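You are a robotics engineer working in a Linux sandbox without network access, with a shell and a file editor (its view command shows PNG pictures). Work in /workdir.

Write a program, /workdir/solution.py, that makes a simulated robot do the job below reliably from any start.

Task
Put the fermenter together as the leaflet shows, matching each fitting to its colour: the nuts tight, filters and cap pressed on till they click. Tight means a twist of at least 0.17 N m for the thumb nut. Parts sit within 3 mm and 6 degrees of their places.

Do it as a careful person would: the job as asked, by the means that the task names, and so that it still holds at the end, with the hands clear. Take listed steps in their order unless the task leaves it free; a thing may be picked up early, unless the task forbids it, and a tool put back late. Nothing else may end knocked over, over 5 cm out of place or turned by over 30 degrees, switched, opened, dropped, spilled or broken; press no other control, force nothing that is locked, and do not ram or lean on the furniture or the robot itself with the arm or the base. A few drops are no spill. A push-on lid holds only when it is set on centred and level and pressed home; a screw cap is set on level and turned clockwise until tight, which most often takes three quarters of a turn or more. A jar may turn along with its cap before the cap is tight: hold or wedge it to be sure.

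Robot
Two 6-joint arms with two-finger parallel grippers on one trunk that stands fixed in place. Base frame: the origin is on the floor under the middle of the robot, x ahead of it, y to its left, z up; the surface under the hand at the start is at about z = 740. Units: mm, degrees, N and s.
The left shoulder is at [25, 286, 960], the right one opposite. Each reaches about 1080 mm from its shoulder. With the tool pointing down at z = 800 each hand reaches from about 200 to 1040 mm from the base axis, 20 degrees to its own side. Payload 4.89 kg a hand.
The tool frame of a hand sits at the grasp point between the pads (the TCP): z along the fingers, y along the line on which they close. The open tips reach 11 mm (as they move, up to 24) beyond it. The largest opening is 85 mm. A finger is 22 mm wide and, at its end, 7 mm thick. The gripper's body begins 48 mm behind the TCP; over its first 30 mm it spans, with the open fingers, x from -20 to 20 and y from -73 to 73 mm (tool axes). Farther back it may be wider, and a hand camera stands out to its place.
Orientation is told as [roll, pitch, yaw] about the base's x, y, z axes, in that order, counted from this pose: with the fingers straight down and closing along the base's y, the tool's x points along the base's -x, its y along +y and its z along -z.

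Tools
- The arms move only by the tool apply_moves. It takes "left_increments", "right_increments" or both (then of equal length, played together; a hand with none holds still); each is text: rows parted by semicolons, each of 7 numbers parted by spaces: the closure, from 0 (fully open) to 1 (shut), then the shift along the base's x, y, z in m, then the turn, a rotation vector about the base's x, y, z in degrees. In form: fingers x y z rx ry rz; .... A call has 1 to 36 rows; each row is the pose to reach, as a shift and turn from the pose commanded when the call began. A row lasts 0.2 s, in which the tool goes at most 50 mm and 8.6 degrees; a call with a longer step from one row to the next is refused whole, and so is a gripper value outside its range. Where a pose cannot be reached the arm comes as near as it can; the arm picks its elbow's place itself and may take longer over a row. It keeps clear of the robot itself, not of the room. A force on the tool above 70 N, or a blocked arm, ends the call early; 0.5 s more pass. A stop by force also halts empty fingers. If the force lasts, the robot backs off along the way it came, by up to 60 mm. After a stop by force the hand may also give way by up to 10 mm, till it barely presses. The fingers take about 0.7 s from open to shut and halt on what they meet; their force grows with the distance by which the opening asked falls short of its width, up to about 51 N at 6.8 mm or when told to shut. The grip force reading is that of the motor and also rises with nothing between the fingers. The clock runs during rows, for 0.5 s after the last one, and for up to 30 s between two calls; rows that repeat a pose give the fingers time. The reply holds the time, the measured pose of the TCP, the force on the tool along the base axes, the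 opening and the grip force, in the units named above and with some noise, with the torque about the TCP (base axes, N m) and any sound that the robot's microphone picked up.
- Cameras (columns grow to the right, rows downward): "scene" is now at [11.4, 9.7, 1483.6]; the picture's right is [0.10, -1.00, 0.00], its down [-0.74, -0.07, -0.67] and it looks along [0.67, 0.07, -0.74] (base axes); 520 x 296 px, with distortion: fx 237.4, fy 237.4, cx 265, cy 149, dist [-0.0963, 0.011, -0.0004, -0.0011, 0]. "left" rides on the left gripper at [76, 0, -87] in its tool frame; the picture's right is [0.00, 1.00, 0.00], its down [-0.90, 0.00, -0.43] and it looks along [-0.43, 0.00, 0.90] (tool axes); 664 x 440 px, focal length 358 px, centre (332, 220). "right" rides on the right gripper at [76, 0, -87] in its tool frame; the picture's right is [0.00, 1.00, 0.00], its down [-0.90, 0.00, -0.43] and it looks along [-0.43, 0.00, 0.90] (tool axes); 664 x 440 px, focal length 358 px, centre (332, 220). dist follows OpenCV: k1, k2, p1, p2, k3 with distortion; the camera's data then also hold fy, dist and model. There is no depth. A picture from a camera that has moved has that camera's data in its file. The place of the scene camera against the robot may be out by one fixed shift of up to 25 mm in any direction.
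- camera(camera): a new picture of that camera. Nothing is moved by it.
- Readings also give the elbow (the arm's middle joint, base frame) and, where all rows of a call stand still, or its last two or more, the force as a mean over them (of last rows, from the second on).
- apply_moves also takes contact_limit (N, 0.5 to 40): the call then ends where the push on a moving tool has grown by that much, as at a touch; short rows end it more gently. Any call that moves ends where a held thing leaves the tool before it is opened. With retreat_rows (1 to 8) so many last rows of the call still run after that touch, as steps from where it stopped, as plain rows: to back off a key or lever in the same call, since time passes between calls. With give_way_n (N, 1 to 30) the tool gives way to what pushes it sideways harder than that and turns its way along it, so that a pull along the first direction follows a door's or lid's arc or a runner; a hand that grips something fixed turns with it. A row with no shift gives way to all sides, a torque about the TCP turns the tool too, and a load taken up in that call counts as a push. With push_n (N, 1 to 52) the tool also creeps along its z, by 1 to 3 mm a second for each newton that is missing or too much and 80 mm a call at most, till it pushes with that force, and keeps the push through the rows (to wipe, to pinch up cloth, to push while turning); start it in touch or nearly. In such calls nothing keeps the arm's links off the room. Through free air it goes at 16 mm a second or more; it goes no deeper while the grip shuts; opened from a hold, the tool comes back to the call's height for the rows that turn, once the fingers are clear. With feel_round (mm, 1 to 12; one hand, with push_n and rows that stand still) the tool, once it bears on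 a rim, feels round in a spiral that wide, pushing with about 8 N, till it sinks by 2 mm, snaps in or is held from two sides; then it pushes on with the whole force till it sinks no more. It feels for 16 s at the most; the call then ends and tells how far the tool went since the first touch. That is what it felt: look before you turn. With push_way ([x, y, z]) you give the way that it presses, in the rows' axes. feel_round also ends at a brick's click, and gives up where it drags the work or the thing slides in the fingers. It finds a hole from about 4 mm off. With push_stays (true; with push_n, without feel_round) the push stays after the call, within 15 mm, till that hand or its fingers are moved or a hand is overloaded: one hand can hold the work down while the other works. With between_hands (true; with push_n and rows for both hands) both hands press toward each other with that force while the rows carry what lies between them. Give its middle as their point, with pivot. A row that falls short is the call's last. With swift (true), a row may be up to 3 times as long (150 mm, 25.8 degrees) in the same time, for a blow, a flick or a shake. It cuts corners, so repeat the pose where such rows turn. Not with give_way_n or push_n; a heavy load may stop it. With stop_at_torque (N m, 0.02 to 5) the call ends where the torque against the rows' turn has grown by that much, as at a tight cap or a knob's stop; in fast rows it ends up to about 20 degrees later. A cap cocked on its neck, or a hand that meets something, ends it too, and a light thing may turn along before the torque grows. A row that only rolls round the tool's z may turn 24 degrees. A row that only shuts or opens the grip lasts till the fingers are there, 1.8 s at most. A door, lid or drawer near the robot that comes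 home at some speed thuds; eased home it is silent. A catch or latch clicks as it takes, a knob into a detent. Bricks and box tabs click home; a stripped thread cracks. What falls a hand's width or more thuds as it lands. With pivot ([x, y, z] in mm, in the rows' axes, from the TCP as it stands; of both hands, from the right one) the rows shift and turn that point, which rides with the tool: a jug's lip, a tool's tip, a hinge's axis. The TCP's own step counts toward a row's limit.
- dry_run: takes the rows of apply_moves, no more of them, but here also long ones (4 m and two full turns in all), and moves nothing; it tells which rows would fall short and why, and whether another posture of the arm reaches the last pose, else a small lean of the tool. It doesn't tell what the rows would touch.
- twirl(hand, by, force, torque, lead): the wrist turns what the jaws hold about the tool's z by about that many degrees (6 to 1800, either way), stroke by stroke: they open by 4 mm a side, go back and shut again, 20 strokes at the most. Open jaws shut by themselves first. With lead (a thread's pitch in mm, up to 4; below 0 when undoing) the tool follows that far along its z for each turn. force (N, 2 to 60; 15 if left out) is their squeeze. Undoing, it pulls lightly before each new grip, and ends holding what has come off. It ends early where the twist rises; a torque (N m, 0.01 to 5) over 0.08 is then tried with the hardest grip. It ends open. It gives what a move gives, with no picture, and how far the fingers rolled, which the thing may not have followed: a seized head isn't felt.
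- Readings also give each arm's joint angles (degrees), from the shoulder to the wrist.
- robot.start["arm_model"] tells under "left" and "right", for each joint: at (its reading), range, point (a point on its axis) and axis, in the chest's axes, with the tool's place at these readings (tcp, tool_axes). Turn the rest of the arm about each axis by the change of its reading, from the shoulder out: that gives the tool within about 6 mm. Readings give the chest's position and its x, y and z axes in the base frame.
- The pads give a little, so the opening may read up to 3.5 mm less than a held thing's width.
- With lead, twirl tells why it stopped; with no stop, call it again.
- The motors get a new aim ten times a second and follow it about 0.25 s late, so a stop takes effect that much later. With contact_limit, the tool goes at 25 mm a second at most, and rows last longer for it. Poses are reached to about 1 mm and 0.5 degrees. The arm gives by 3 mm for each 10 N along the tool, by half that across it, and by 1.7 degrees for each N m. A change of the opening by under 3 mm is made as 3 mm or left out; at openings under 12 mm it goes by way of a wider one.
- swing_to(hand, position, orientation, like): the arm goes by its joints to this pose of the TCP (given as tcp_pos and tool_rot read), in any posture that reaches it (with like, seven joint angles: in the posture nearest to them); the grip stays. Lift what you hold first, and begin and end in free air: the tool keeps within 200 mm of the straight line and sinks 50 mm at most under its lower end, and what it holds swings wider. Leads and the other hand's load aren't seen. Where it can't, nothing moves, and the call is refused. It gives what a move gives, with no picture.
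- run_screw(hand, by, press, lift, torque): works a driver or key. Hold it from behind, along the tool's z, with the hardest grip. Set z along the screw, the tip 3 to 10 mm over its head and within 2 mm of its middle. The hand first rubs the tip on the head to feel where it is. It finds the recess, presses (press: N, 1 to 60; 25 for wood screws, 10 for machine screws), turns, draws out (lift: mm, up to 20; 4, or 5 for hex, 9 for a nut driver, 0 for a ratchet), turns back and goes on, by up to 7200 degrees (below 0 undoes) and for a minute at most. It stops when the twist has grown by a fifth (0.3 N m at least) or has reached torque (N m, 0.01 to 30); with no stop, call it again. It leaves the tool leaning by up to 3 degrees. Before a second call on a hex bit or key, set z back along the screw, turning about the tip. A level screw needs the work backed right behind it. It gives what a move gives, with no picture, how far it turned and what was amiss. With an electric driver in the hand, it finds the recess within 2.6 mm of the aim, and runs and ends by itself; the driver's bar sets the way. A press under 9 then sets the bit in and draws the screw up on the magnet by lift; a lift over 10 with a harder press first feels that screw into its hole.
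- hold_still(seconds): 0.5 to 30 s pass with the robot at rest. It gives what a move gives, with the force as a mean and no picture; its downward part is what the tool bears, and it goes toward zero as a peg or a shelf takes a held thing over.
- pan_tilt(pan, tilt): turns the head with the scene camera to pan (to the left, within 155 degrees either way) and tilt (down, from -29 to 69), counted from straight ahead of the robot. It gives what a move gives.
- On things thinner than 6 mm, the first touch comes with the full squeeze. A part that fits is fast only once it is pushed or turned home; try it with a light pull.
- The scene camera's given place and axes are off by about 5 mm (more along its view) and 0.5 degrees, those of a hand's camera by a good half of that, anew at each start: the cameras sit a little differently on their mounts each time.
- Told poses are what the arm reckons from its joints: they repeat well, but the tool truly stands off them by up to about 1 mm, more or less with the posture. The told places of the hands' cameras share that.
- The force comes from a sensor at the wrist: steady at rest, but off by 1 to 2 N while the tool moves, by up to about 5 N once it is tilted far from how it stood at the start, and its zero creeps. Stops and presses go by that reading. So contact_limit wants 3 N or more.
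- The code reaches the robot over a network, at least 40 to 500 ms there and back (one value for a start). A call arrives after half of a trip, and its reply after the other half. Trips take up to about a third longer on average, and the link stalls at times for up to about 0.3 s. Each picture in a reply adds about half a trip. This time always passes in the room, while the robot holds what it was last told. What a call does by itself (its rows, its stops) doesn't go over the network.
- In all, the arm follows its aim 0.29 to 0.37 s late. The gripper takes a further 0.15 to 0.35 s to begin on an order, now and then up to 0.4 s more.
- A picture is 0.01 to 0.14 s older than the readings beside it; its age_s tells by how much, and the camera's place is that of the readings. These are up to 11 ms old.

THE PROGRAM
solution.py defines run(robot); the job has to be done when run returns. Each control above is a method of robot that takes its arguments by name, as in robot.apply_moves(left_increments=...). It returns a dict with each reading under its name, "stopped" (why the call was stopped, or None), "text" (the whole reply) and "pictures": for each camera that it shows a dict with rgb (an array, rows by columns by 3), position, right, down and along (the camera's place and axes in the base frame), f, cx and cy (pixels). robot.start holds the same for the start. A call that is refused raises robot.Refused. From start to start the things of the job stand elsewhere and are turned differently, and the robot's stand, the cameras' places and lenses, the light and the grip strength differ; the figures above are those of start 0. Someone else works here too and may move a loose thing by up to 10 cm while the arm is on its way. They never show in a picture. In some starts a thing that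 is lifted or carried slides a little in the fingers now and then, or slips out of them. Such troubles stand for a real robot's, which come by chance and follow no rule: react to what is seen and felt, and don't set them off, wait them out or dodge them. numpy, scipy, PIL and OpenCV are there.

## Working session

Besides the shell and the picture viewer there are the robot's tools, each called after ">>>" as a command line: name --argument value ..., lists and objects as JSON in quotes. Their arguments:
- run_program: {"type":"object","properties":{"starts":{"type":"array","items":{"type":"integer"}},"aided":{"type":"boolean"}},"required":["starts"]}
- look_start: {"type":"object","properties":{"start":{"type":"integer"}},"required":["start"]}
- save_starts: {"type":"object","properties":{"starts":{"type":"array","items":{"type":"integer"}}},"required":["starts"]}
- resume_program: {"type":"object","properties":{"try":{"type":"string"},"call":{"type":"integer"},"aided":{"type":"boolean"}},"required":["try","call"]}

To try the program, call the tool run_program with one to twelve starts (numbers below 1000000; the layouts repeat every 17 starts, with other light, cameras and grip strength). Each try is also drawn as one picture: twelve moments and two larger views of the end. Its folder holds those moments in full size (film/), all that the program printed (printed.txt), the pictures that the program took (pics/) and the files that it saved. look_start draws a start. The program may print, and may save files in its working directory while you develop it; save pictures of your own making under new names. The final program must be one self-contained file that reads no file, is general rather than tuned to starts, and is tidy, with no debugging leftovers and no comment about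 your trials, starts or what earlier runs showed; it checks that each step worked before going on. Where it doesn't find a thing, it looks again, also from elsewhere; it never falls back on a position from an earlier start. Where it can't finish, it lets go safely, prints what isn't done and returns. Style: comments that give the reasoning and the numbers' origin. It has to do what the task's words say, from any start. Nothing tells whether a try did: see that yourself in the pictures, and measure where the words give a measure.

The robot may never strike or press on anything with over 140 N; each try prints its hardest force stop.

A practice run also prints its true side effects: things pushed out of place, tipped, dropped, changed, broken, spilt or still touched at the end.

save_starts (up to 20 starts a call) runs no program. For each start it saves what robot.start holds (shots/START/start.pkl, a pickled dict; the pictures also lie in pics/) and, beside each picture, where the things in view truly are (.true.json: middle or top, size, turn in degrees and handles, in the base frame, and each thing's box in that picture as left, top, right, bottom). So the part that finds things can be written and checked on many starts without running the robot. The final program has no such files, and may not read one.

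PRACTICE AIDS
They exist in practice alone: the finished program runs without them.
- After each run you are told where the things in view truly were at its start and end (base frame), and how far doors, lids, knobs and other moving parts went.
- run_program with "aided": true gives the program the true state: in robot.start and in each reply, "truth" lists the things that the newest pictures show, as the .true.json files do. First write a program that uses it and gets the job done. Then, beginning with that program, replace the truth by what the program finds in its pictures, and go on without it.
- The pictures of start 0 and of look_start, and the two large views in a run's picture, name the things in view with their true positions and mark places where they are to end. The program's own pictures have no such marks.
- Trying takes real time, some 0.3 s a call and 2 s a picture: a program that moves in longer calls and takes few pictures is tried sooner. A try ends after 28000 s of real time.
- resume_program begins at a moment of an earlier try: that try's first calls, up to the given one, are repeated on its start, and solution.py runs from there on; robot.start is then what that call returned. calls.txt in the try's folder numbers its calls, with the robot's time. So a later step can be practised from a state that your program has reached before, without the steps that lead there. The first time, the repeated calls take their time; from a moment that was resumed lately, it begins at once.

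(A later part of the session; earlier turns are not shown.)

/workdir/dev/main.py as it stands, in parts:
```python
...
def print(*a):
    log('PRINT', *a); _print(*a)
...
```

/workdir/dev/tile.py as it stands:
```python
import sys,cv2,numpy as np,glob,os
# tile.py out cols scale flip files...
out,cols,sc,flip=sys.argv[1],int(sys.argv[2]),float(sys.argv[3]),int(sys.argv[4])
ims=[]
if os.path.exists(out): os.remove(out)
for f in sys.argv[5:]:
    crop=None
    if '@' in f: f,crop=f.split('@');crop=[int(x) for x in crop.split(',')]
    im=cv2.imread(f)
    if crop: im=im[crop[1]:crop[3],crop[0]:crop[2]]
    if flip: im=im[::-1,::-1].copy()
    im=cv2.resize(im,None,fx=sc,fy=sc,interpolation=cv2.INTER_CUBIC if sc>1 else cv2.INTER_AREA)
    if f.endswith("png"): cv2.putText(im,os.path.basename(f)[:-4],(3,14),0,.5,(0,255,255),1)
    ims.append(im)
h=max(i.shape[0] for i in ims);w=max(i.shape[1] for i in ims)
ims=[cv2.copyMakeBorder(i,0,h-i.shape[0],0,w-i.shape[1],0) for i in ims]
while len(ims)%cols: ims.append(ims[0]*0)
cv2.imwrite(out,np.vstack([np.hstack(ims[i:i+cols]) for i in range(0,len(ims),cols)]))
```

>>> run_program --starts '[1014,1015,1020,1021,1024,1025,1029,1033,1036,1030]' --aided true

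```text
start 1014: the program ran to its end; ended at 1568 s after 585 calls; force stops 0; side effects: none; picture: runs/021_start1014/film.png
truly, at the start (base frame, mm): fermenter stand middle [672.0, 367.0, 815.0], turned 27.0 degrees; glass vessel middle [641.0, 577.0, 794.0], turned -89.0 degrees; baffle cage middle [580.0, 745.0, 789.0], turned 116.0 degrees; stirrer middle [548.0, -36.0, 761.0], turned 159.0 degrees; gasket middle [469.0, 545.0, 749.0], turned -2.0 degrees; head plate middle [399.0, 731.0, 760.0], turned 38.0 degrees; exhaust cooler middle [722.0, 188.0, 875.0], turned -81.0 degrees; acidity probe middle [729.0, 144.0, 834.0], turned -81.0 degrees; sampling pipe middle [736.0, 101.0, 836.0], turned -81.0 degrees; temperature probe middle [743.0, 57.0, 833.0], turned -81.0 degrees; oxygen probe middle [750.0, 14.0, 834.0], turned -81.0 degrees; air pipe middle [758.0, -30.0, 826.0], turned -81.0 degrees; stirrer motor middle [785.0, 240.0, 787.0], turned -172.0 degrees; thumb nut middle [505.0, 297.0, 753.0], turned 136.0 degrees; thumb nut middle [630.0, 203.0, 753.0], turned 17.0 degrees; thumb nut middle [456.0, 251.0, 753.0], turned 169.0 degrees
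truly, at the end (base frame, mm): fermenter stand middle [672.0, 367.0, 815.0], turned 27.0 degrees; glass vessel middle [672.0, 368.0, 813.0], turned -91.0 degrees; baffle cage middle [673.0, 369.0, 813.0], turned 27.0 degrees; gasket middle [673.0, 369.0, 861.0], turned -44.0 degrees; head plate middle [674.0, 366.0, 882.0], turned 27.0 degrees; exhaust cooler middle [643.0, 387.0, 899.0], turned -4.0 degrees; acidity probe middle [670.0, 335.0, 858.0], turned 37.0 degrees; sampling pipe middle [642.0, 354.0, 860.0], turned -77.0 degrees; oxygen probe middle [701.0, 350.0, 858.0], turned -94.0 degrees; air pipe middle [674.0, 403.0, 850.0], turned -63.0 degrees; stirrer motor middle [672.0, 369.0, 921.0], turned 83.0 degrees; thumb nut middle [662.0, 296.0, 881.0], turned -68.0 degrees; thumb nut middle [735.0, 334.0, 881.0], turned -158.0 degrees; thumb nut middle [600.0, 378.0, 881.0], turned -60.0 degrees; air filter middle [674.0, 403.0, 931.0], turned 67.0 degrees; exhaust filter middle [643.0, 387.0, 953.0], turned 13.0 degrees
Trying again: the fingers met something on their way down to the exhaust filter.
Trying again: the motor slipped out of the fingers.
END

start 1015: the program ran to its end; ended at 1514 s after 615 calls; force stops 0; side effects: none; picture: runs/021_start1015/film.png
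truly, at the start (base frame, mm): fermenter stand middle [617.0, 190.0, 811.0], turned -87.0 degrees; glass vessel middle [615.0, 376.0, 790.0], turned -179.0 degrees; baffle cage middle [674.0, 593.0, 785.0], turned 82.0 degrees; stirrer middle [501.0, -155.0, 758.0], turned -27.0 degrees; gasket middle [439.0, 242.0, 745.0], turned 174.0 degrees; head plate middle [496.0, 634.0, 756.0], turned 60.0 degrees; exhaust cooler middle [764.0, 5.0, 871.0], turned -88.0 degrees; acidity probe middle [766.0, -39.0, 831.0], turned -88.0 degrees; sampling pipe middle [767.0, -83.0, 832.0], turned -88.0 degrees; temperature probe middle [769.0, -127.0, 830.0], turned -88.0 degrees; oxygen probe middle [770.0, -171.0, 831.0], turned -88.0 degrees; air pipe middle [772.0, -215.0, 822.0], turned -88.0 degrees; stirrer motor middle [521.0, -51.0, 783.0], turned 159.0 degrees; thumb nut middle [476.0, 113.0, 749.0], turned 99.0 degrees; thumb nut middle [548.0, -272.0, 749.0], turned 103.0 degrees; thumb nut middle [611.0, -109.0, 749.0], turned -171.0 degrees
truly, at the end (base frame, mm): fermenter stand middle [617.0, 190.0, 811.0], turned -87.0 degrees; glass vessel middle [618.0, 190.0, 809.0], turned -175.0 degrees; baffle cage middle [618.0, 190.0, 809.0], turned 31.0 degrees; gasket middle [618.0, 190.0, 857.0], turned 176.0 degrees; head plate middle [614.0, 190.0, 878.0], turned -87.0 degrees; acidity probe middle [587.0, 205.0, 855.0], turned -44.0 degrees; temperature probe middle [619.0, 156.0, 854.0], turned -55.0 degrees; oxygen probe middle [589.0, 172.0, 855.0], turned -155.0 degrees; air pipe middle [648.0, 175.0, 846.0], turned -42.0 degrees; stirrer motor middle [617.0, 190.0, 917.0], turned -167.0 degrees; thumb nut middle [556.0, 228.0, 877.0], turned 140.0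 degrees; thumb nut middle [560.0, 146.0, 877.0], turned 101.0 degrees; thumb nut middle [655.0, 251.0, 877.0], turned -49.0 degrees; thumb nut middle [661.0, 134.0, 877.0], turned -27.0 degrees; air filter middle [648.0, 175.0, 927.0], turned -147.0 degrees; exhaust filter middle [646.0, 209.0, 949.0], turned 14.0 degrees
END

start 1020: the program ran to its end; ended at 1717 s after 612 calls; force stops 0; side effects: none; picture: runs/021_start1020/film.png
truly, at the start (base frame, mm): fermenter stand middle [724.0, 82.0, 818.0], turned -94.0 degrees; glass vessel middle [822.0, 243.0, 797.0], turned -9.0 degrees; baffle cage middle [822.0, 465.0, 792.0], turned -174.0 degrees; stirrer middle [867.0, 43.0, 765.0], turned -18.0 degrees; gasket middle [627.0, 306.0, 752.0], turned -16.0 degrees; head plate middle [628.0, 491.0, 763.0], turned -153.0 degrees; exhaust cooler middle [773.0, -123.0, 878.0], turned -75.0 degrees; acidity probe middle [784.0, -166.0, 838.0], turned -75.0 degrees; sampling pipe middle [795.0, -208.0, 839.0], turned -75.0 degrees; temperature probe middle [806.0, -251.0, 837.0], turned -75.0 degrees; oxygen probe middle [818.0, -294.0, 838.0], turned -75.0 degrees; air pipe middle [829.0, -336.0, 829.0], turned -75.0 degrees; stirrer motor middle [597.0, -126.0, 790.0], turned -173.0 degrees; thumb nut middle [525.0, -50.0, 756.0], turned 64.0 degrees; thumb nut middle [539.0, -181.0, 756.0], turned -165.0 degrees; thumb nut middle [688.0, -268.0, 756.0], turned 60.0 degrees
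truly, at the end (base frame, mm): fermenter stand middle [723.0, 82.0, 818.0], turned -94.0 degrees; glass vessel middle [723.0, 83.0, 816.0], turned -33.0 degrees; baffle cage middle [723.0, 84.0, 816.0], turned 152.0 degrees; head plate middle [720.0, 83.0, 885.0], turned -94.0 degrees; exhaust cooler middle [753.0, 98.0, 902.0], turned -106.0 degrees; acidity probe middle [695.0, 102.0, 862.0], turned 100.0 degrees; sampling pipe middle [725.0, 117.0, 863.0], turned -30.0 degrees; temperature probe middle [720.0, 49.0, 860.0], turned 45.0 degrees; oxygen probe middle [692.0, 68.0, 862.0], turned -29.0 degrees; stirrer motor middle [723.0, 83.0, 924.0], turned -130.0 degrees; thumb nut middle [760.0, 20.0, 884.0], turned -85.0 degrees; thumb nut middle [769.0, 138.0, 884.0], turned 88.0 degrees; thumb nut middle [662.0, 45.0, 884.0], turned -138.0 degrees; thumb nut middle [668.0, 128.0, 884.0], turned -46.0 degrees; air filter middle [751.0, 63.0, 934.0], turned -125.0 degrees; exhaust filter middle [754.0, 98.0, 956.0], turned -155.0 degrees
Trying again: the fingers met something on their way down to the air filter.
END

start 1021: the program ran to its end; ended at 2062 s after 758 calls; force stops 0; side effects: none; picture: runs/021_start1021/film.png
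truly, at the start (base frame, mm): fermenter stand middle [724.0, 47.0, 812.0], turned -101.0 degrees; glass vessel middle [752.0, 214.0, 791.0], turned -102.0 degrees; baffle cage middle [930.0, 315.0, 786.0], turned -6.0 degrees; stirrer middle [509.0, 153.0, 759.0], turned 113.0 degrees; gasket middle [582.0, 276.0, 746.0], turned 138.0 degrees; head plate middle [716.0, 458.0, 757.0], turned 103.0 degrees; exhaust cooler middle [736.0, -95.0, 872.0], turned -93.0 degrees; acidity probe middle [734.0, -139.0, 832.0], turned -93.0 degrees; sampling pipe middle [732.0, -182.0, 833.0], turned -93.0 degrees; temperature probe middle [730.0, -226.0, 831.0], turned -93.0 degrees; oxygen probe middle [728.0, -270.0, 832.0], turned -93.0 degrees; air pipe middle [725.0, -314.0, 823.0], turned -93.0 degrees; stirrer motor middle [461.0, -446.0, 784.0], turned -171.0 degrees; thumb nut middle [608.0, -252.0, 750.0], turned 31.0 degrees; thumb nut middle [532.0, -131.0, 750.0], turned 144.0 degrees; thumb nut middle [461.0, -148.0, 750.0], turned 52.0 degrees
truly, at the end (base frame, mm): fermenter stand middle [724.0, 47.0, 812.0], turned -101.0 degrees; glass vessel middle [725.0, 48.0, 810.0], turned -102.0 degrees; baffle cage middle [724.0, 47.0, 810.0], turned 176.0 degrees; stirrer middle [724.0, 47.0, 840.0], turned 80.0 degrees; head plate middle [721.0, 48.0, 879.0], turned -101.0 degrees; exhaust cooler middle [757.0, 58.0, 896.0], turned -93.0 degrees; acidity probe middle [700.0, 69.0, 856.0], turned -54.0 degrees; sampling pipe middle [731.0, 80.0, 857.0], turned -54.0 degrees; temperature probe middle [718.0, 14.0, 855.0], turned -63.0 degrees; oxygen probe middle [693.0, 36.0, 856.0], turned -164.0 degrees; air pipe middle [751.0, 25.0, 847.0], turned -43.0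 degrees; stirrer motor middle [725.0, 47.0, 918.0], turned -162.0 degrees; thumb nut middle [753.0, -19.0, 878.0], turned 177.0 degrees; thumb nut middle [674.0, 99.0, 879.0], turned -99.0 degrees; thumb nut middle [658.0, 18.0, 878.0], turned 95.0 degrees; thumb nut middle [776.0, 97.0, 878.0], turned -41.0 degrees
Trying again: the fingers met something on their way down to the cage.
Trying again: the cage slipped out of the fingers.
Trying again: the cage slipped out of the fingers.
Trying again: the nut slipped out of the fingers.
Trying again: the nut no longer lay as it had been seen.
Trying again: the nut does not sit in its place.
Trying again: a nut keeps turning without getting tight.
END

start 1024: the program ran to its end; ended at 1726 s after 636 calls; force stops 0; side effects: none; picture: runs/021_start1024/film.png
truly, at the start (base frame, mm): fermenter stand middle [745.0, 257.0, 811.0], turned -76.0 degrees; glass vessel middle [808.0, 452.0, 790.0], turned -74.0 degrees; baffle cage middle [746.0, 582.0, 785.0], turned -109.0 degrees; stirrer middle [607.0, 88.0, 758.0], turned 112.0 degrees; gasket middle [584.0, 401.0, 745.0], turned -79.0 degrees; head plate middle [542.0, 563.0, 756.0], turned -95.0 degrees; exhaust cooler middle [866.0, 63.0, 871.0], turned -89.0 degrees; acidity probe middle [867.0, 19.0, 831.0], turned -89.0 degrees; sampling pipe middle [868.0, -25.0, 832.0], turned -89.0 degrees; temperature probe middle [868.0, -69.0, 830.0], turned -89.0 degrees; oxygen probe middle [869.0, -113.0, 831.0], turned -89.0 degrees; air pipe middle [870.0, -157.0, 822.0], turned -89.0 degrees; stirrer motor middle [771.0, -184.0, 783.0], turned -62.0 degrees; thumb nut middle [624.0, 251.0, 749.0], turned -178.0 degrees; thumb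 nut middle [718.0, -211.0, 749.0], turned 136.0 degrees; thumb nut middle [554.0, 261.0, 749.0], turned 44.0 degrees
truly, at the end (base frame, mm): fermenter stand middle [745.0, 257.0, 811.0], turned -76.0 degrees; glass vessel middle [745.0, 256.0, 809.0], turned -79.0 degrees; baffle cage middle [745.0, 256.0, 809.0], turned 164.0 degrees; gasket middle [744.0, 257.0, 857.0], turned -95.0 degrees; head plate middle [741.0, 256.0, 878.0], turned -76.0 degrees; acidity probe middle [712.0, 266.0, 855.0], turned -65.0 degrees; sampling pipe middle [737.0, 290.0, 856.0], turned -156.0 degrees; temperature probe middle [753.0, 224.0, 854.0], turned -115.0 degrees; oxygen probe middle [721.0, 233.0, 855.0], turned -148.0 degrees; air pipe middle [777.0, 246.0, 846.0], turned -32.0 degrees; stirrer motor middle [745.0, 256.0, 917.0], turned -8.0 degrees; thumb nut middle [698.0, 202.0, 877.0], turned -141.0 degrees; thumb nut middle [770.0, 324.0, 877.0], turned -159.0 degrees; thumb nut middle [677.0, 282.0, 877.0], turned 40.0 degrees; thumb nut middle [799.0, 210.0, 877.0], turned 80.0 degrees; air filter middle [777.0, 246.0, 927.0], turned -97.0 degrees
Trying again: the nut slipped out of the fingers.
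END

start 1025: the program ran to its end; ended at 1518 s after 583 calls; force stops 0; side effects: none; picture: runs/021_start1025/film.png
truly, at the start (base frame, mm): fermenter stand middle [612.0, 140.0, 813.0], turned -85.0 degrees; glass vessel middle [683.0, 325.0, 792.0], turned -78.0 degrees; baffle cage middle [673.0, 472.0, 787.0], turned -19.0 degrees; stirrer middle [447.0, -324.0, 759.0], turned 113.0 degrees; gasket middle [427.0, 175.0, 747.0], turned -20.0 degrees; head plate middle [513.0, 421.0, 758.0], turned -72.0 degrees; exhaust cooler middle [704.0, -53.0, 873.0], turned -90.0 degrees; acidity probe middle [704.0, -97.0, 832.0], turned -90.0 degrees; sampling pipe middle [705.0, -141.0, 834.0], turned -90.0 degrees; temperature probe middle [705.0, -185.0, 831.0], turned -90.0 degrees; oxygen probe middle [705.0, -229.0, 832.0], turned -90.0 degrees; air pipe middle [706.0, -273.0, 824.0], turned -90.0 degrees; stirrer motor middle [910.0, -202.0, 785.0], turned -167.0 degrees; thumb nut middle [440.0, 3.0, 751.0], turned -179.0 degrees; thumb nut middle [577.0, -353.0, 751.0], turned -167.0 degrees; thumb nut middle [719.0, -361.0, 751.0], turned 132.0 degrees
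truly, at the end (base frame, mm): fermenter stand middle [611.0, 140.0, 813.0], turned -85.0 degrees; glass vessel middle [612.0, 141.0, 811.0], turned -93.0 degrees; baffle cage middle [611.0, 140.0, 811.0], turned -76.0 degrees; gasket middle [611.0, 140.0, 859.0], turned -35.0 degrees; head plate middle [609.0, 140.0, 880.0], turned -85.0 degrees; acidity probe middle [581.0, 155.0, 856.0], turned -65.0 degrees; sampling pipe middle [609.0, 174.0, 858.0], turned -35.0 degrees; temperature probe middle [615.0, 106.0, 855.0], turned -44.0 degrees; oxygen probe middle [584.0, 121.0, 856.0], turned -145.0 degrees; air pipe middle [643.0, 126.0, 848.0], turned -25.0 degrees; stirrer motor middle [612.0, 140.0, 919.0], turned -171.0 degrees; thumb nut middle [549.0, 176.0, 879.0], turned -52.0 degrees; thumb nut middle [647.0, 202.0, 879.0], turned -97.0 degrees; thumb nut middle [556.0, 93.0, 879.0], turned -130.0 degrees; thumb nut middle [658.0, 84.0, 878.0], turned 171.0 degrees; air filter middle [643.0, 126.0, 929.0], turned -45.0 degrees
Trying again: the cage no longer lay as it had been seen.
END

start 1029: the program ran to its end; ended at 1572 s after 600 calls; force stops 0; side effects: none; picture: runs/021_start1029/film.png
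truly, at the start (base frame, mm): fermenter stand middle [684.0, 406.0, 812.0], turned -68.0 degrees; glass vessel middle [667.0, 597.0, 791.0], turned -78.0 degrees; baffle cage middle [656.0, 820.0, 786.0], turned -10.0 degrees; stirrer middle [651.0, 217.0, 759.0], turned 29.0 degrees; gasket middle [445.0, 494.0, 746.0], turned 17.0 degrees; head plate middle [408.0, 769.0, 757.0], turned 127.0 degrees; exhaust cooler middle [738.0, 225.0, 872.0], turned -78.0 degrees; acidity probe middle [747.0, 182.0, 832.0], turned -78.0 degrees; sampling pipe middle [756.0, 139.0, 833.0], turned -78.0 degrees; temperature probe middle [765.0, 96.0, 831.0], turned -78.0 degrees; oxygen probe middle [775.0, 53.0, 832.0], turned -78.0 degrees; air pipe middle [784.0, 10.0, 823.0], turned -78.0 degrees; stirrer motor middle [501.0, -116.0, 784.0], turned -69.0 degrees; thumb nut middle [514.0, 149.0, 750.0], turned -84.0 degrees; thumb nut middle [479.0, 221.0, 750.0], turned 122.0 degrees; thumb nut middle [614.0, 84.0, 750.0], turned -98.0 degrees
truly, at the end (base frame, mm): fermenter stand middle [684.0, 406.0, 812.0], turned -68.0 degrees; glass vessel middle [683.0, 407.0, 810.0], turned -75.0 degrees; baffle cage middle [684.0, 407.0, 810.0], turned -68.0 degrees; gasket middle [684.0, 406.0, 858.0], turned 1.0 degrees; head plate middle [681.0, 405.0, 879.0], turned -68.0 degrees; acidity probe middle [650.0, 411.0, 856.0], turned -55.0 degrees; temperature probe middle [697.0, 375.0, 855.0], turned -106.0 degrees; oxygen probe middle [664.0, 379.0, 856.0], turned -5.0 degrees; air pipe middle [718.0, 401.0, 847.0], turned 25.0 degrees; stirrer motor middle [684.0, 406.0, 918.0], turned -6.0 degrees; thumb nut middle [645.0, 346.0, 878.0], turned -33.0 degrees; thumb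 nut middle [744.0, 367.0, 878.0], turned 71.0 degrees; thumb nut middle [614.0, 422.0, 878.0], turned -43.0 degrees; air filter middle [719.0, 401.0, 928.0], turned -83.0 degrees; exhaust filter middle [705.0, 433.0, 950.0], turned -178.0 degrees; pipe cap middle [672.0, 438.0, 918.0], turned -165.0 degrees
END

start 1033: the program ran to its end; ended at 1644 s after 574 calls; force stops 0; side effects: none; picture: runs/021_start1033/film.png
truly, at the start (base frame, mm): fermenter stand middle [779.0, 124.0, 811.0], turned 4.0 degrees; glass vessel middle [780.0, 381.0, 789.0], turned 25.0 degrees; baffle cage middle [782.0, 539.0, 784.0], turned -11.0 degrees; stirrer middle [553.0, 25.0, 757.0], turned 29.0 degrees; gasket middle [611.0, 382.0, 744.0], turned 178.0 degrees; head plate middle [580.0, 639.0, 755.0], turned 98.0 degrees; exhaust cooler middle [758.0, -18.0, 870.0], turned -83.0 degrees; acidity probe middle [764.0, -61.0, 830.0], turned -83.0 degrees; sampling pipe middle [769.0, -105.0, 831.0], turned -83.0 degrees; temperature probe middle [774.0, -149.0, 829.0], turned -83.0 degrees; oxygen probe middle [779.0, -193.0, 830.0], turned -83.0 degrees; air pipe middle [785.0, -236.0, 821.0], turned -83.0 degrees; stirrer motor middle [864.0, -261.0, 782.0], turned -120.0 degrees; thumb nut middle [514.0, -63.0, 748.0], turned 95.0 degrees; thumb nut middle [540.0, 222.0, 748.0], turned 162.0 degrees; thumb nut middle [638.0, 160.0, 748.0], turned -11.0 degrees
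truly, at the end (base frame, mm): fermenter stand middle [779.0, 124.0, 811.0], turned 4.0 degrees; glass vessel middle [778.0, 124.0, 808.0], turned -1.0 degrees; baffle cage middle [779.0, 124.0, 808.0], turned 4.0 degrees; gasket middle [778.0, 124.0, 856.0], turned 142.0 degrees; head plate middle [779.0, 121.0, 877.0], turned 4.0 degrees; exhaust cooler middle [759.0, 153.0, 894.0], turned -20.0 degrees; acidity probe middle [763.0, 94.0, 854.0], turned 20.0 degrees; sampling pipe middle [745.0, 122.0, 855.0], turned -69.0 degrees; oxygen probe middle [798.0, 96.0, 854.0], turned -90.0 degrees; air pipe middle [794.0, 155.0, 845.0], turned -159.0 degrees; stirrer motor middle [779.0, 125.0, 916.0], turned -57.0 degrees; thumb nut middle [742.0, 63.0, 877.0], turned -98.0 degrees; thumb nut middle [824.0, 68.0, 876.0], turned 44.0 degrees; thumb nut middle [717.0, 161.0, 877.0], turned -122.0 degrees; air filter middle [794.0, 155.0, 926.0], turned 64.0 degrees; exhaust filter middle [760.0, 153.0, 949.0], turned -76.0 degrees
END

start 1036: the program ran to its end; ended at 1566 s after 585 calls; force stops 0; side effects: none; picture: runs/021_start1036/film.png
truly, at the start (base frame, mm): fermenter stand middle [764.0, 230.0, 821.0], turned 14.0 degrees; glass vessel middle [748.0, 435.0, 800.0], turned 130.0 degrees; baffle cage middle [726.0, 623.0, 795.0], turned -69.0 degrees; stirrer middle [573.0, 265.0, 768.0], turned -179.0 degrees; gasket middle [529.0, 455.0, 755.0], turned -87.0 degrees; head plate middle [513.0, 634.0, 766.0], turned 33.0 degrees; exhaust cooler middle [811.0, 79.0, 881.0], turned -79.0 degrees; acidity probe middle [819.0, 36.0, 840.0], turned -79.0 degrees; sampling pipe middle [828.0, -7.0, 842.0], turned -79.0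 degrees; temperature probe middle [836.0, -50.0, 839.0], turned -79.0 degrees; oxygen probe middle [844.0, -94.0, 840.0], turned -79.0 degrees; air pipe middle [852.0, -137.0, 832.0], turned -79.0 degrees; stirrer motor middle [733.0, -88.0, 793.0], turned -101.0 degrees; thumb nut middle [527.0, 147.0, 759.0], turned 4.0 degrees; thumb nut middle [658.0, -229.0, 759.0], turned 39.0 degrees; thumb nut middle [793.0, -159.0, 759.0], turned 176.0 degrees
truly, at the end (base frame, mm): fermenter stand middle [764.0, 230.0, 821.0], turned 14.0 degrees; glass vessel middle [764.0, 230.0, 819.0], turned 123.0 degrees; baffle cage middle [764.0, 229.0, 819.0], turned -106.0 degrees; gasket middle [763.0, 230.0, 867.0], turned -144.0 degrees; head plate middle [764.0, 227.0, 888.0], turned 14.0 degrees; exhaust cooler middle [740.0, 255.0, 905.0], turned -5.0 degrees; acidity probe middle [754.0, 198.0, 865.0], turned 25.0 degrees; sampling pipe middle [731.0, 222.0, 866.0], turned -65.0 degrees; oxygen probe middle [787.0, 206.0, 865.0], turned -123.0 degrees; air pipe middle [773.0, 264.0, 856.0], turned -146.0 degrees; stirrer motor middle [763.0, 231.0, 927.0], turned -147.0 degrees; thumb nut middle [738.0, 163.0, 887.0], turned -158.0 degrees; thumb nut middle [818.0, 183.0, 887.0], turned -138.0 degrees; thumb nut middle [697.0, 256.0, 887.0], turned -138.0 degrees; air filter middle [773.0, 264.0, 937.0], turned 51.0 degrees; exhaust filter middle [740.0, 255.0, 959.0], turned -147.0 degrees
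END

start 1030: the program ran to its end; ended at 1804 s after 674 calls; force stops 0; side effects: none; picture: runs/021_start1030/film.png
truly, at the start (base frame, mm): fermenter stand middle [647.0, -576.0, 816.0], turned -26.0 degrees; glass vessel middle [788.0, -431.0, 795.0], turned 37.0 degrees; baffle cage middle [936.0, -363.0, 790.0], turned -120.0 degrees; stirrer middle [708.0, -299.0, 763.0], turned 148.0 degrees; gasket middle [608.0, -342.0, 750.0], turned 135.0 degrees; head plate middle [840.0, -200.0, 761.0], turned -117.0 degrees; exhaust cooler middle [553.0, -718.0, 876.0], turned -128.0 degrees; acidity probe middle [526.0, -753.0, 836.0], turned -128.0 degrees; sampling pipe middle [499.0, -787.0, 837.0], turned -128.0 degrees; temperature probe middle [472.0, -822.0, 835.0], turned -128.0 degrees; oxygen probe middle [445.0, -857.0, 836.0], turned -128.0 degrees; air pipe middle [418.0, -892.0, 827.0], turned -128.0 degrees; stirrer motor middle [443.0, -703.0, 788.0], turned 156.0 degrees; thumb nut middle [332.0, -547.0, 754.0], turned 33.0 degrees; thumb nut middle [457.0, -476.0, 754.0], turned 39.0 degrees; thumb nut middle [483.0, -440.0, 754.0], turned 145.0 degrees
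truly, at the end (base frame, mm): fermenter stand middle [647.0, -576.0, 816.0], turned -26.0 degrees; glass vessel middle [647.0, -576.0, 814.0], turned 20.0 degrees; baffle cage middle [647.0, -577.0, 814.0], turned -145.0 degrees; gasket middle [646.0, -575.0, 862.0], turned 110.0 degrees; head plate middle [645.0, -579.0, 883.0], turned -26.0 degrees; acidity probe middle [619.0, -595.0, 860.0], turned -13.0 degrees; sampling pipe middle [616.0, -561.0, 861.0], turned -133.0 degrees; oxygen probe middle [649.0, -610.0, 860.0], turned -143.0 degrees; thumb nut middle [584.0, -612.0, 882.0], turned 173.0 degrees
Trying again: the nut slipped out of the fingers.
Trying again: the nut slipped out of the fingers.
Trying again: the cap slipped out of the fingers.
END
```

```bash
cd /workdir; grep -c "slid in" runs/021_*/log.txt | cut -c15- | tr '\n' ' '; grep -h "slide_in touched" runs/021_*/log.txt; f=runs/021_start1021/log.txt; awk '/=== step 5/,/=== step 9/' $f | grep -E "===|PRINT|plan |relay|inspect|nut height|twists|released|wrench|lowered|confirm" | cut -c1-135 | awk '/twists/{t++; if(t>3 && $0 !~ /[2-4][0-9] \[[^[]*$/) {s++; next}} /wrench/{t=0} {print}' | head -110
```

```text
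1014/log.txt:1 1015/log.txt:1 1020/log.txt:1 1021/log.txt:1 1024/log.txt:1 1025/log.txt:1 1029/log.txt:1 1030/log.txt:1 1033/log.txt:1 1036/log.txt:1 [162 460s] === step 5 nut real 549
[162 460s] plan nut [ 609.  -252.2  749.9] left cost 0.6 open 34.6 | yaw -40 lean 0 slack 50 | yaw -41 lean 0 slack 74 [754.4 -19.2 874
[173 489s]   lowered 7 [-0.3  0.8 -0.5] [-0.2  0.   0.7] False
[176 494s]   inspect nut 0.90 [-0.4  0.6 -0.2] [0. 0. 0.]
[176 494s]   wrench left 320 0.00 34.60 74.96
[181 509s]   nut height 6.67 135.06 0.84
[201 567s]   nut height -0.03 128.27 0.84
[202 569s] === step 6 nut real 683
[202 569s] plan nut [ 461.8 -148.1  749.5] left cost 0.7 open 34.6 | yaw -20 lean 0 slack 224 | yaw -21 lean 0 slack 199 [674.9  97.8 8
[211 590s] PRINT Trying again: the nut slipped out of the fingers.
[218 608s]   confirm [(0.87, 180)]
[218 608s] plan nut [ 532.6 -131.3  749.7] left cost 0.7 open 34.6 | yaw -20 lean 0 slack 193 | yaw -21 lean 0 slack 199 [675.   98.3 8
[230 643s]   lowered 7 [-0.2  0.5 -0.8] [-0.1  0.1  0.9] False
[233 649s]   inspect nut 0.89 [-0.3  0.4 -0.1] [0. 0. 0.]
[233 649s]   wrench right 320 0.00 34.60 91.62
[238 669s]   nut height 6.35 134.51 0.82
[258 726s]   nut height 0.64 128.89 0.75
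[259 729s] === step 7 nut real 859
[259 729s] plan nut [549.  -22.9 749.8] left cost 0.9 open 34.6 | yaw 40 lean 0 slack 260 | yaw 19 lean 0 slack 109 [777.   96.2 874.3]
[271 762s]   lowered 7 [-0.3  0.6 -0.1] [0.2 0.5 0.6] False
[274 768s]   inspect nut 0.88 [-0.1  0.5 -0.3] [0. 0. 0.]
[274 768s]   wrench left 310 0.00 34.60 109.40
[279 782s]   nut height 6.32 134.80 0.82
[299 841s]   nut height 0.13 128.45 0.82
[300 843s] === step 8 nut real 1008
[300 843s] relay nut [497.5 -33.1 749.5] left cost 10.3 open 34.6 | yaw -80 lean -60 slack 51 | yaw -90 lean 30 slack 358 [520.  -31.  
[311 894s]   lowered 7 [ 0.  -0.6  0.5] [0.8 2.6 0.8] False
[317 910s]   confirm [(0.4, 0), (0.51, 90), (0.34, 180)]
[317 910s] plan nut [523.9 -41.  752.1] left cost 5.5 open 34.6 | yaw -15 lean 30 slack 370 | yaw -101 lean -60 slack 51 [659.5  16.6 8
[322 926s] PRINT Trying again: the nut no longer lay as it had been seen.
[329 946s]   confirm [(0.44, 0), (0.55, 90), (0.35, 180)]
[329 946s] plan nut [523.4 -46.4 752.3] left cost 5.6 open 34.6 | yaw -90 lean 30 slack 351 | yaw -101 lean -60 slack 51 [659.6  17.1 8
[341 980s]   lowered 7 [0.1 0.6 1.2] [-2.4 -2.  -0.3] False
[344 988s]   inspect nut 0.86 [-0.5 -0.2 -4.9] [-1.3  2.1  0. ]
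[346 992s]   inspect nut 0.82 [ 0.3 -0.3 -6.1] [-2.5  1.  -0. ]
[348 999s]   inspect nut 0.77 [-0.2 -0.7 -6.9] [-0.2 -0.5  0. ]
[348 999s] PRINT Trying again: the nut does not sit in its place.
[393 1113s]   confirm []
[395 1115s]   confirm []
[397 1117s]   confirm []
[434 1213s]   inspect nut 0.77 [-1.5 -0.9 -0.9] [0. 0. 0.]
[434 1213s]   wrench right 310 0.00 34.60 154.76
[439 1227s]   nut height 0.10 128.51 0.77
[440 1229s]   wrench left 320 0.00 34.60 76.92
[449 1258s]     twists 320 0.01 2 2 2 [3.  2.8 0.6]
[470 1289s]     twists 636 0.01 0 7 8 10 13 13 14 13 15 14 15 14 11 8 17 20 22 24 28 [-0.8  2.7  0. ]
[471 1291s]     released 0.28
[472 1293s]   wrench right 320 0.00 34.60 92.70
[488 1332s]     twists 320 0.03 4 4 4 10 21 10 8 2 8 32 [0.7 0.8 0.2]
[489 1333s]     released 0.34
[490 1335s]   wrench left 310 0.00 34.60 111.28
[500 1362s]     twists 310 0.01 1 2 2 15 [0.4 0.3 0.6]
[507 1374s]     twists 340 0.01 5 19 21 25 29 [0.2 0.  0.5]
[508 1376s]     released 0.30
[509 1378s]   wrench right 310 0.00 34.60 154.39
[518 1405s]     twists 310 -0.00 4 2 2 [0.7 0.6 0.2]
[521 1416s]     twists 620 -0.01 0 [ 0.4  0.5 -0.2]
[524 1426s]     twists 930 -0.02 0 [ 0.5  0.8 -0.3]
[537 1468s] PRINT Trying again: a nut keeps turning without getting tight.
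[540 1477s]   wrench right 320 0.00 34.60 95.61
[550 1498s]     twists 24 -0.01 23 11 21 49 [ 1.1 -0.2  0.2]
[551 1500s]     released 0.48
[552 1502s]   wrench right 320 0.00 34.60 92.72
[558 1515s]     twists 6 -0.01 27 [ 1.6 -3.2 -0.1]
[559 1517s]     released 0.27
[560 1519s]   wrench left 310 0.00 34.60 111.37
[569 1544s]     twists 18 -0.00 15 10 27 [1.1 0.1 0.5]
[570 1545s]     released 0.27
[571 1547s]   wrench left 310 0.00 30.60 174.97
[577 1560s]     twists 6 0.01 27 [-0.6 -0.5  0.9]
[578 1562s]     released 0.28
[579 1564s] === step 9 temperature probe real 1909
```

```bash
cd /workdir && for r in 1014 1020 1021; do grep -B6 "met something" runs/021_start$r/log.txt | grep -v ends | cut -c1-170; c=$(grep "met something" runs/021_start$r/log.txt | sed 's/\[\([0-9]*\) .*/\1/'); grep -A1 -E "^#($c|$((c-2))) " runs/021_start$r/raw.txt | sed -e 's/joint angles[^|]*|//' -e 's/STOP=.*//' | cut -c1-330; done; tail -4 runs/021_start1030/log.txt | cut -c1-150
```

```text
[490 1319s] plan exhaust filter [644.  141.4 754. ] left cost 5.7 open 33 | yaw -90 lean -45 slack 167 | yaw 7 lean 45 slack 478 [645.2 388.9 935. ]
[492 1325s]   refit exhaust filter 0.63 [-0.9 -1.  -0.1] [-0.3  0.  -0.1]
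[494 1329s]   refit exhaust filter 0.68 [-0.2 -0.2  0. ] [-0.1  0.  -0. ]
[495 1332s] PRINT Trying again: the fingers met something on their way down to the exhaust filter.
#493 apply_moves {'left_increments': '9 rows .. 0.61176 0.00084 0.05651 -0.08514 -0.28313 -0.04028 -0.16621'}
time_s: 1328.8 | tcp_pos: [642.7, 127.0, 798.6] | tool_rot: [-0.1, 44.8, -90.7] | contact_force: [0.8, 1.0, 1.4] | mean force: [0.84, 0.99, 1.09] | ft_torque: [-0.27, 0.05, 0.09] | finger_gap: 33.1 | gripper_force: 0.0 | joint angles: [28.2, 49.0, 0.0, 76.4, 100.6, 128.6, -53.7] 
--
#495 apply_moves {'left_increments': '7 rows .. 0.61176 -0.00017 -0.00012 -0.03198 -0.10796 -0.02034 -0.01147', 'contact_limit': 6}
time_s: 1331.5 | tcp_pos: [643.0, 127.1, 768.9] | tool_rot: [-0.1, 44.8, -90.7] | contact_force: [0.8, 0.7, 2.6] | ft_torque: [-0.3, 0.09, 0.12] | finger_gap: 33.1 | gripper_force: 0.1 |  stopped in row 7 (left hand): the force on the tool changed by as much as was asked; the commanded pose now lies on the row's line, as far alo
[553 1545s] === step 17 air filter real 2076
[553 1545s] plan air filter [ 626.5 -240.7  755.5] right cost 5.6 open 33 | yaw -78 lean -45 slack 310 | yaw 66 lean 45 slack 205 [750.6  64.2 914.9]
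[556 1556s]   refit air filter 0.68 [-1.1  1.5 -0.1] [-0.3 -0.1  0.1]
[558 1560s]   refit air filter 0.59 [ 0.2 -0.9  0. ] [-0.2 -0.   0.2]
[559 1562s] PRINT Trying again: the fingers met something on their way down to the air filter.
#557 apply_moves {'right_increments': '8 rows .. 0.61176 -0.00743 0.04578 -0.02690 -0.37877 -0.01803 0.10181'}
time_s: 1559.5 | tcp_pos: [628.6, -252.1, 799.4] | tool_rot: [0.2, 44.7, -77.5] | contact_force: [2.1, 0.4, -1.5] | mean force: [2.18, 0.69, -1.72] | ft_torque: [0.13, 0.3, 0.24] | finger_gap: 33.2 | gripper_force: 0.1 | joint angles: [-12.7, 34.9, 0.0, 104.7, 117.0, 50.4, 56.7] 
--
#559 apply_moves {'right_increments': '7 rows .. 0.61176 0.00022 -0.00087 -0.03179 -0.16329 0.00776 0.19953', 'contact_limit': 6}
time_s: 1562.4 | tcp_pos: [628.8, -253.1, 771.2] | tool_rot: [0.1, 44.7, -77.5] | contact_force: [1.8, 0.0, -0.8] | ft_torque: [0.1, 0.25, 0.18] | finger_gap: 33.2 | gripper_force: 0.1 |  stopped in row 7 (right hand): the force on the tool changed by as much as was asked; the commanded pose now lies on the row's line, as far al
[55 175s]     warily 0.65 0.69
[55 175s]   inspect vessel 0.65 [-0.1  0.1  0.4] [0. 0. 0.]
[55 175s] === step 1 cage real 335
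[55 175s] plan cage [930.  314.9 786.1] left cost 2.3 open 22 | yaw 39 lean 0 slack 38 | yaw -11 lean 0 slack 149 [724.8  47.3 764. ]
[57 181s]   refit cage 0.57 [-0.3 -0.1  0.2] [ 0.   0.  -1.5]
[59 183s]   refit cage 0.58 [ 0.2 -0.1 -0.4] [0.  0.  0.1]
[60 186s] PRINT Trying again: the fingers met something on their way down to the cage.
#58 apply_moves {'left_increments': '8 rows .. 0.74118 0.02563 0.01396 -0.07892 -0.02821 -0.06087 -1.40811'}
time_s: 183.1 | tcp_pos: [929.5, 315.1, 838.6] | tool_rot: [-0.1, -0.2, 38.1] | contact_force: [-0.4, -0.5, 0.3] | mean force: [-0.13, -0.34, 0.13] | ft_torque: [0.07, -0.06, 0.02] | finger_gap: 21.9 | gripper_force: 0.1 | joint angles: [-1.9, 63.2, 0.0, 37.2, 100.7, 90.1, 36.2] 
--
#60 apply_moves {'left_increments': '7 rows .. 0.74118 0.00023 -0.00021 -0.03246 -0.01340 0.06573 0.08455', 'contact_limit': 6}
time_s: 185.8 | tcp_pos: [930.0, 313.9, 809.4] | tool_rot: [0.1, -0.2, 38.1] | contact_force: [0.5, -0.1, 1.6] | ft_torque: [0.02, 0.05, 0.01] | finger_gap: 21.9 | gripper_force: 0.1 |  stopped in row 7 (left hand): the force on the tool changed by as much as was asked; the commanded pose now lies on the row's line, as far along
[668 1788s]   refit head plate 0.78 [ 0.3 -0.8  0.1] [0.  0.  0.1]
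[668 1788s]     warily 0.83 0.81
[668 1788s]   inspect motor 0.83 [-0.1  0.4 -0.2] [0. 0. 0.]
[674 1804s] PRINT END
```

```bash
cd /workdir && r=runs/021_start1021; python3 - <<'E'
import json
for l in open('/workdir/runs/021_start1021/truth.txt'):
    c,T=json.loads(l)
    if 300<c<349 or c in (439,750,751,752): print(c,[(t['centre'],t['tilt']) for t in T if 'nut' in t['name'] and t['centre'][0]<665])
E
sed -n '/=== step 8/,/does not sit/p' $r/log.txt | grep -E "refit nut|ends|hold|gripped" | cut -c1-130; ls $r | grep -E "^o03[1-4].*nut" | tr '\n' ' '; python3 dev/tile.py v/a.png 5 0.7 0 $(ls $r/o03[0-4]*nut*.jpg | tail -13)
```

```text
302 [([497.0, -33.0, 750.0], 180)]
304 [([497.0, -33.0, 750.0], 180)]
309 [([520.0, -41.0, 806.0], 90)]
315 [([523.0, -41.0, 753.0], 90)]
317 [([523.0, -41.0, 753.0], 90)]
320 [([523.0, -41.0, 753.0], 90)]
322 [([523.0, -41.0, 753.0], 90)]
325 [([523.0, -41.0, 753.0], 90)]
327 [([523.0, -41.0, 753.0], 90)]
329 [([523.0, -41.0, 753.0], 90)]
332 [([523.0, -41.0, 753.0], 90)]
334 [([523.0, -41.0, 753.0], 90)]
339 [([660.0, 17.0, 946.0], 180)]
344 [([659.0, 18.0, 884.0], 180)]
346 [([659.0, 18.0, 884.0], 180)]
348 [([659.0, 18.0, 884.0], 180)]
439 [([659.0, 18.0, 884.0], 180)]
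752 [([658.0, 18.0, 878.0], 180)]
[302 874s]   refit nut 0.78 [-0.2  0.4 -0.2] [0. 0. 0.]
[304 878s]   refit nut 0.78 [-0.3 -0.5 -0.1] [0. 0. 0.]
[306 882s]   gripped 23.60 23.60 [-1.8 -2.3  1.8] [ 0.1 -0.7  1.9]
[309 889s]   hold 0.79 [-0.5  0.1  1. ] [ 0.1 -0.2  0.2] 23.60 [0.6 2.3 0.1]
[317 910s]   refit nut 0.51 [-0.   0.1 -0.1] [-0.1 -0.3  1. ]
[317 910s]     ends [52. 35.]
[320 922s]   refit nut 0.44 [ 3.8 -1.3  0.1] [-0.1 -0.3  6.7]
[320 922s]     ends [44. 35.]
[322 926s]   refit nut 0.37 [-0.4  3.5 -0.5] [-0.1 -1.   0.3]
[329 946s]   refit nut 0.54 [-0.2 -0.1 -0.1] [ 0.2  0.  -0.7]
[329 946s]     ends [54. 36.]
[332 958s]   refit nut 0.80 [-0.6 -2.   0.1] [ 0.2 -0.  -0.5]
[332 958s]     ends [80. 78.]
[334 962s]   refit nut 0.78 [-0.2  0.4  0.2] [ 0.3 -0.   0.1]
[334 962s]     ends [78. 75.]
[336 966s]   gripped 23.60 23.60 [0.9 1.8 1.2] [ 0.1 -0.3  0.2]
[339 975s]   hold 0.80 [ 0.1  0.1 -0.1] [-0.1 -0.1 -0.2] 23.60 [-2.  -2.7 -0.9]
o0317_102_nut.jpg o0320_103_nut.jpg o0322_104_nut.jpg o0329_106_nut.jpg o0332_107_nut.jpg o0334_108_nut.jpg o0339_109_held_nut.jpg o0344_112_seated_nut.jpg o0346_114_seated_nut.jpg o0348_116_seated_nut.jpg 
```

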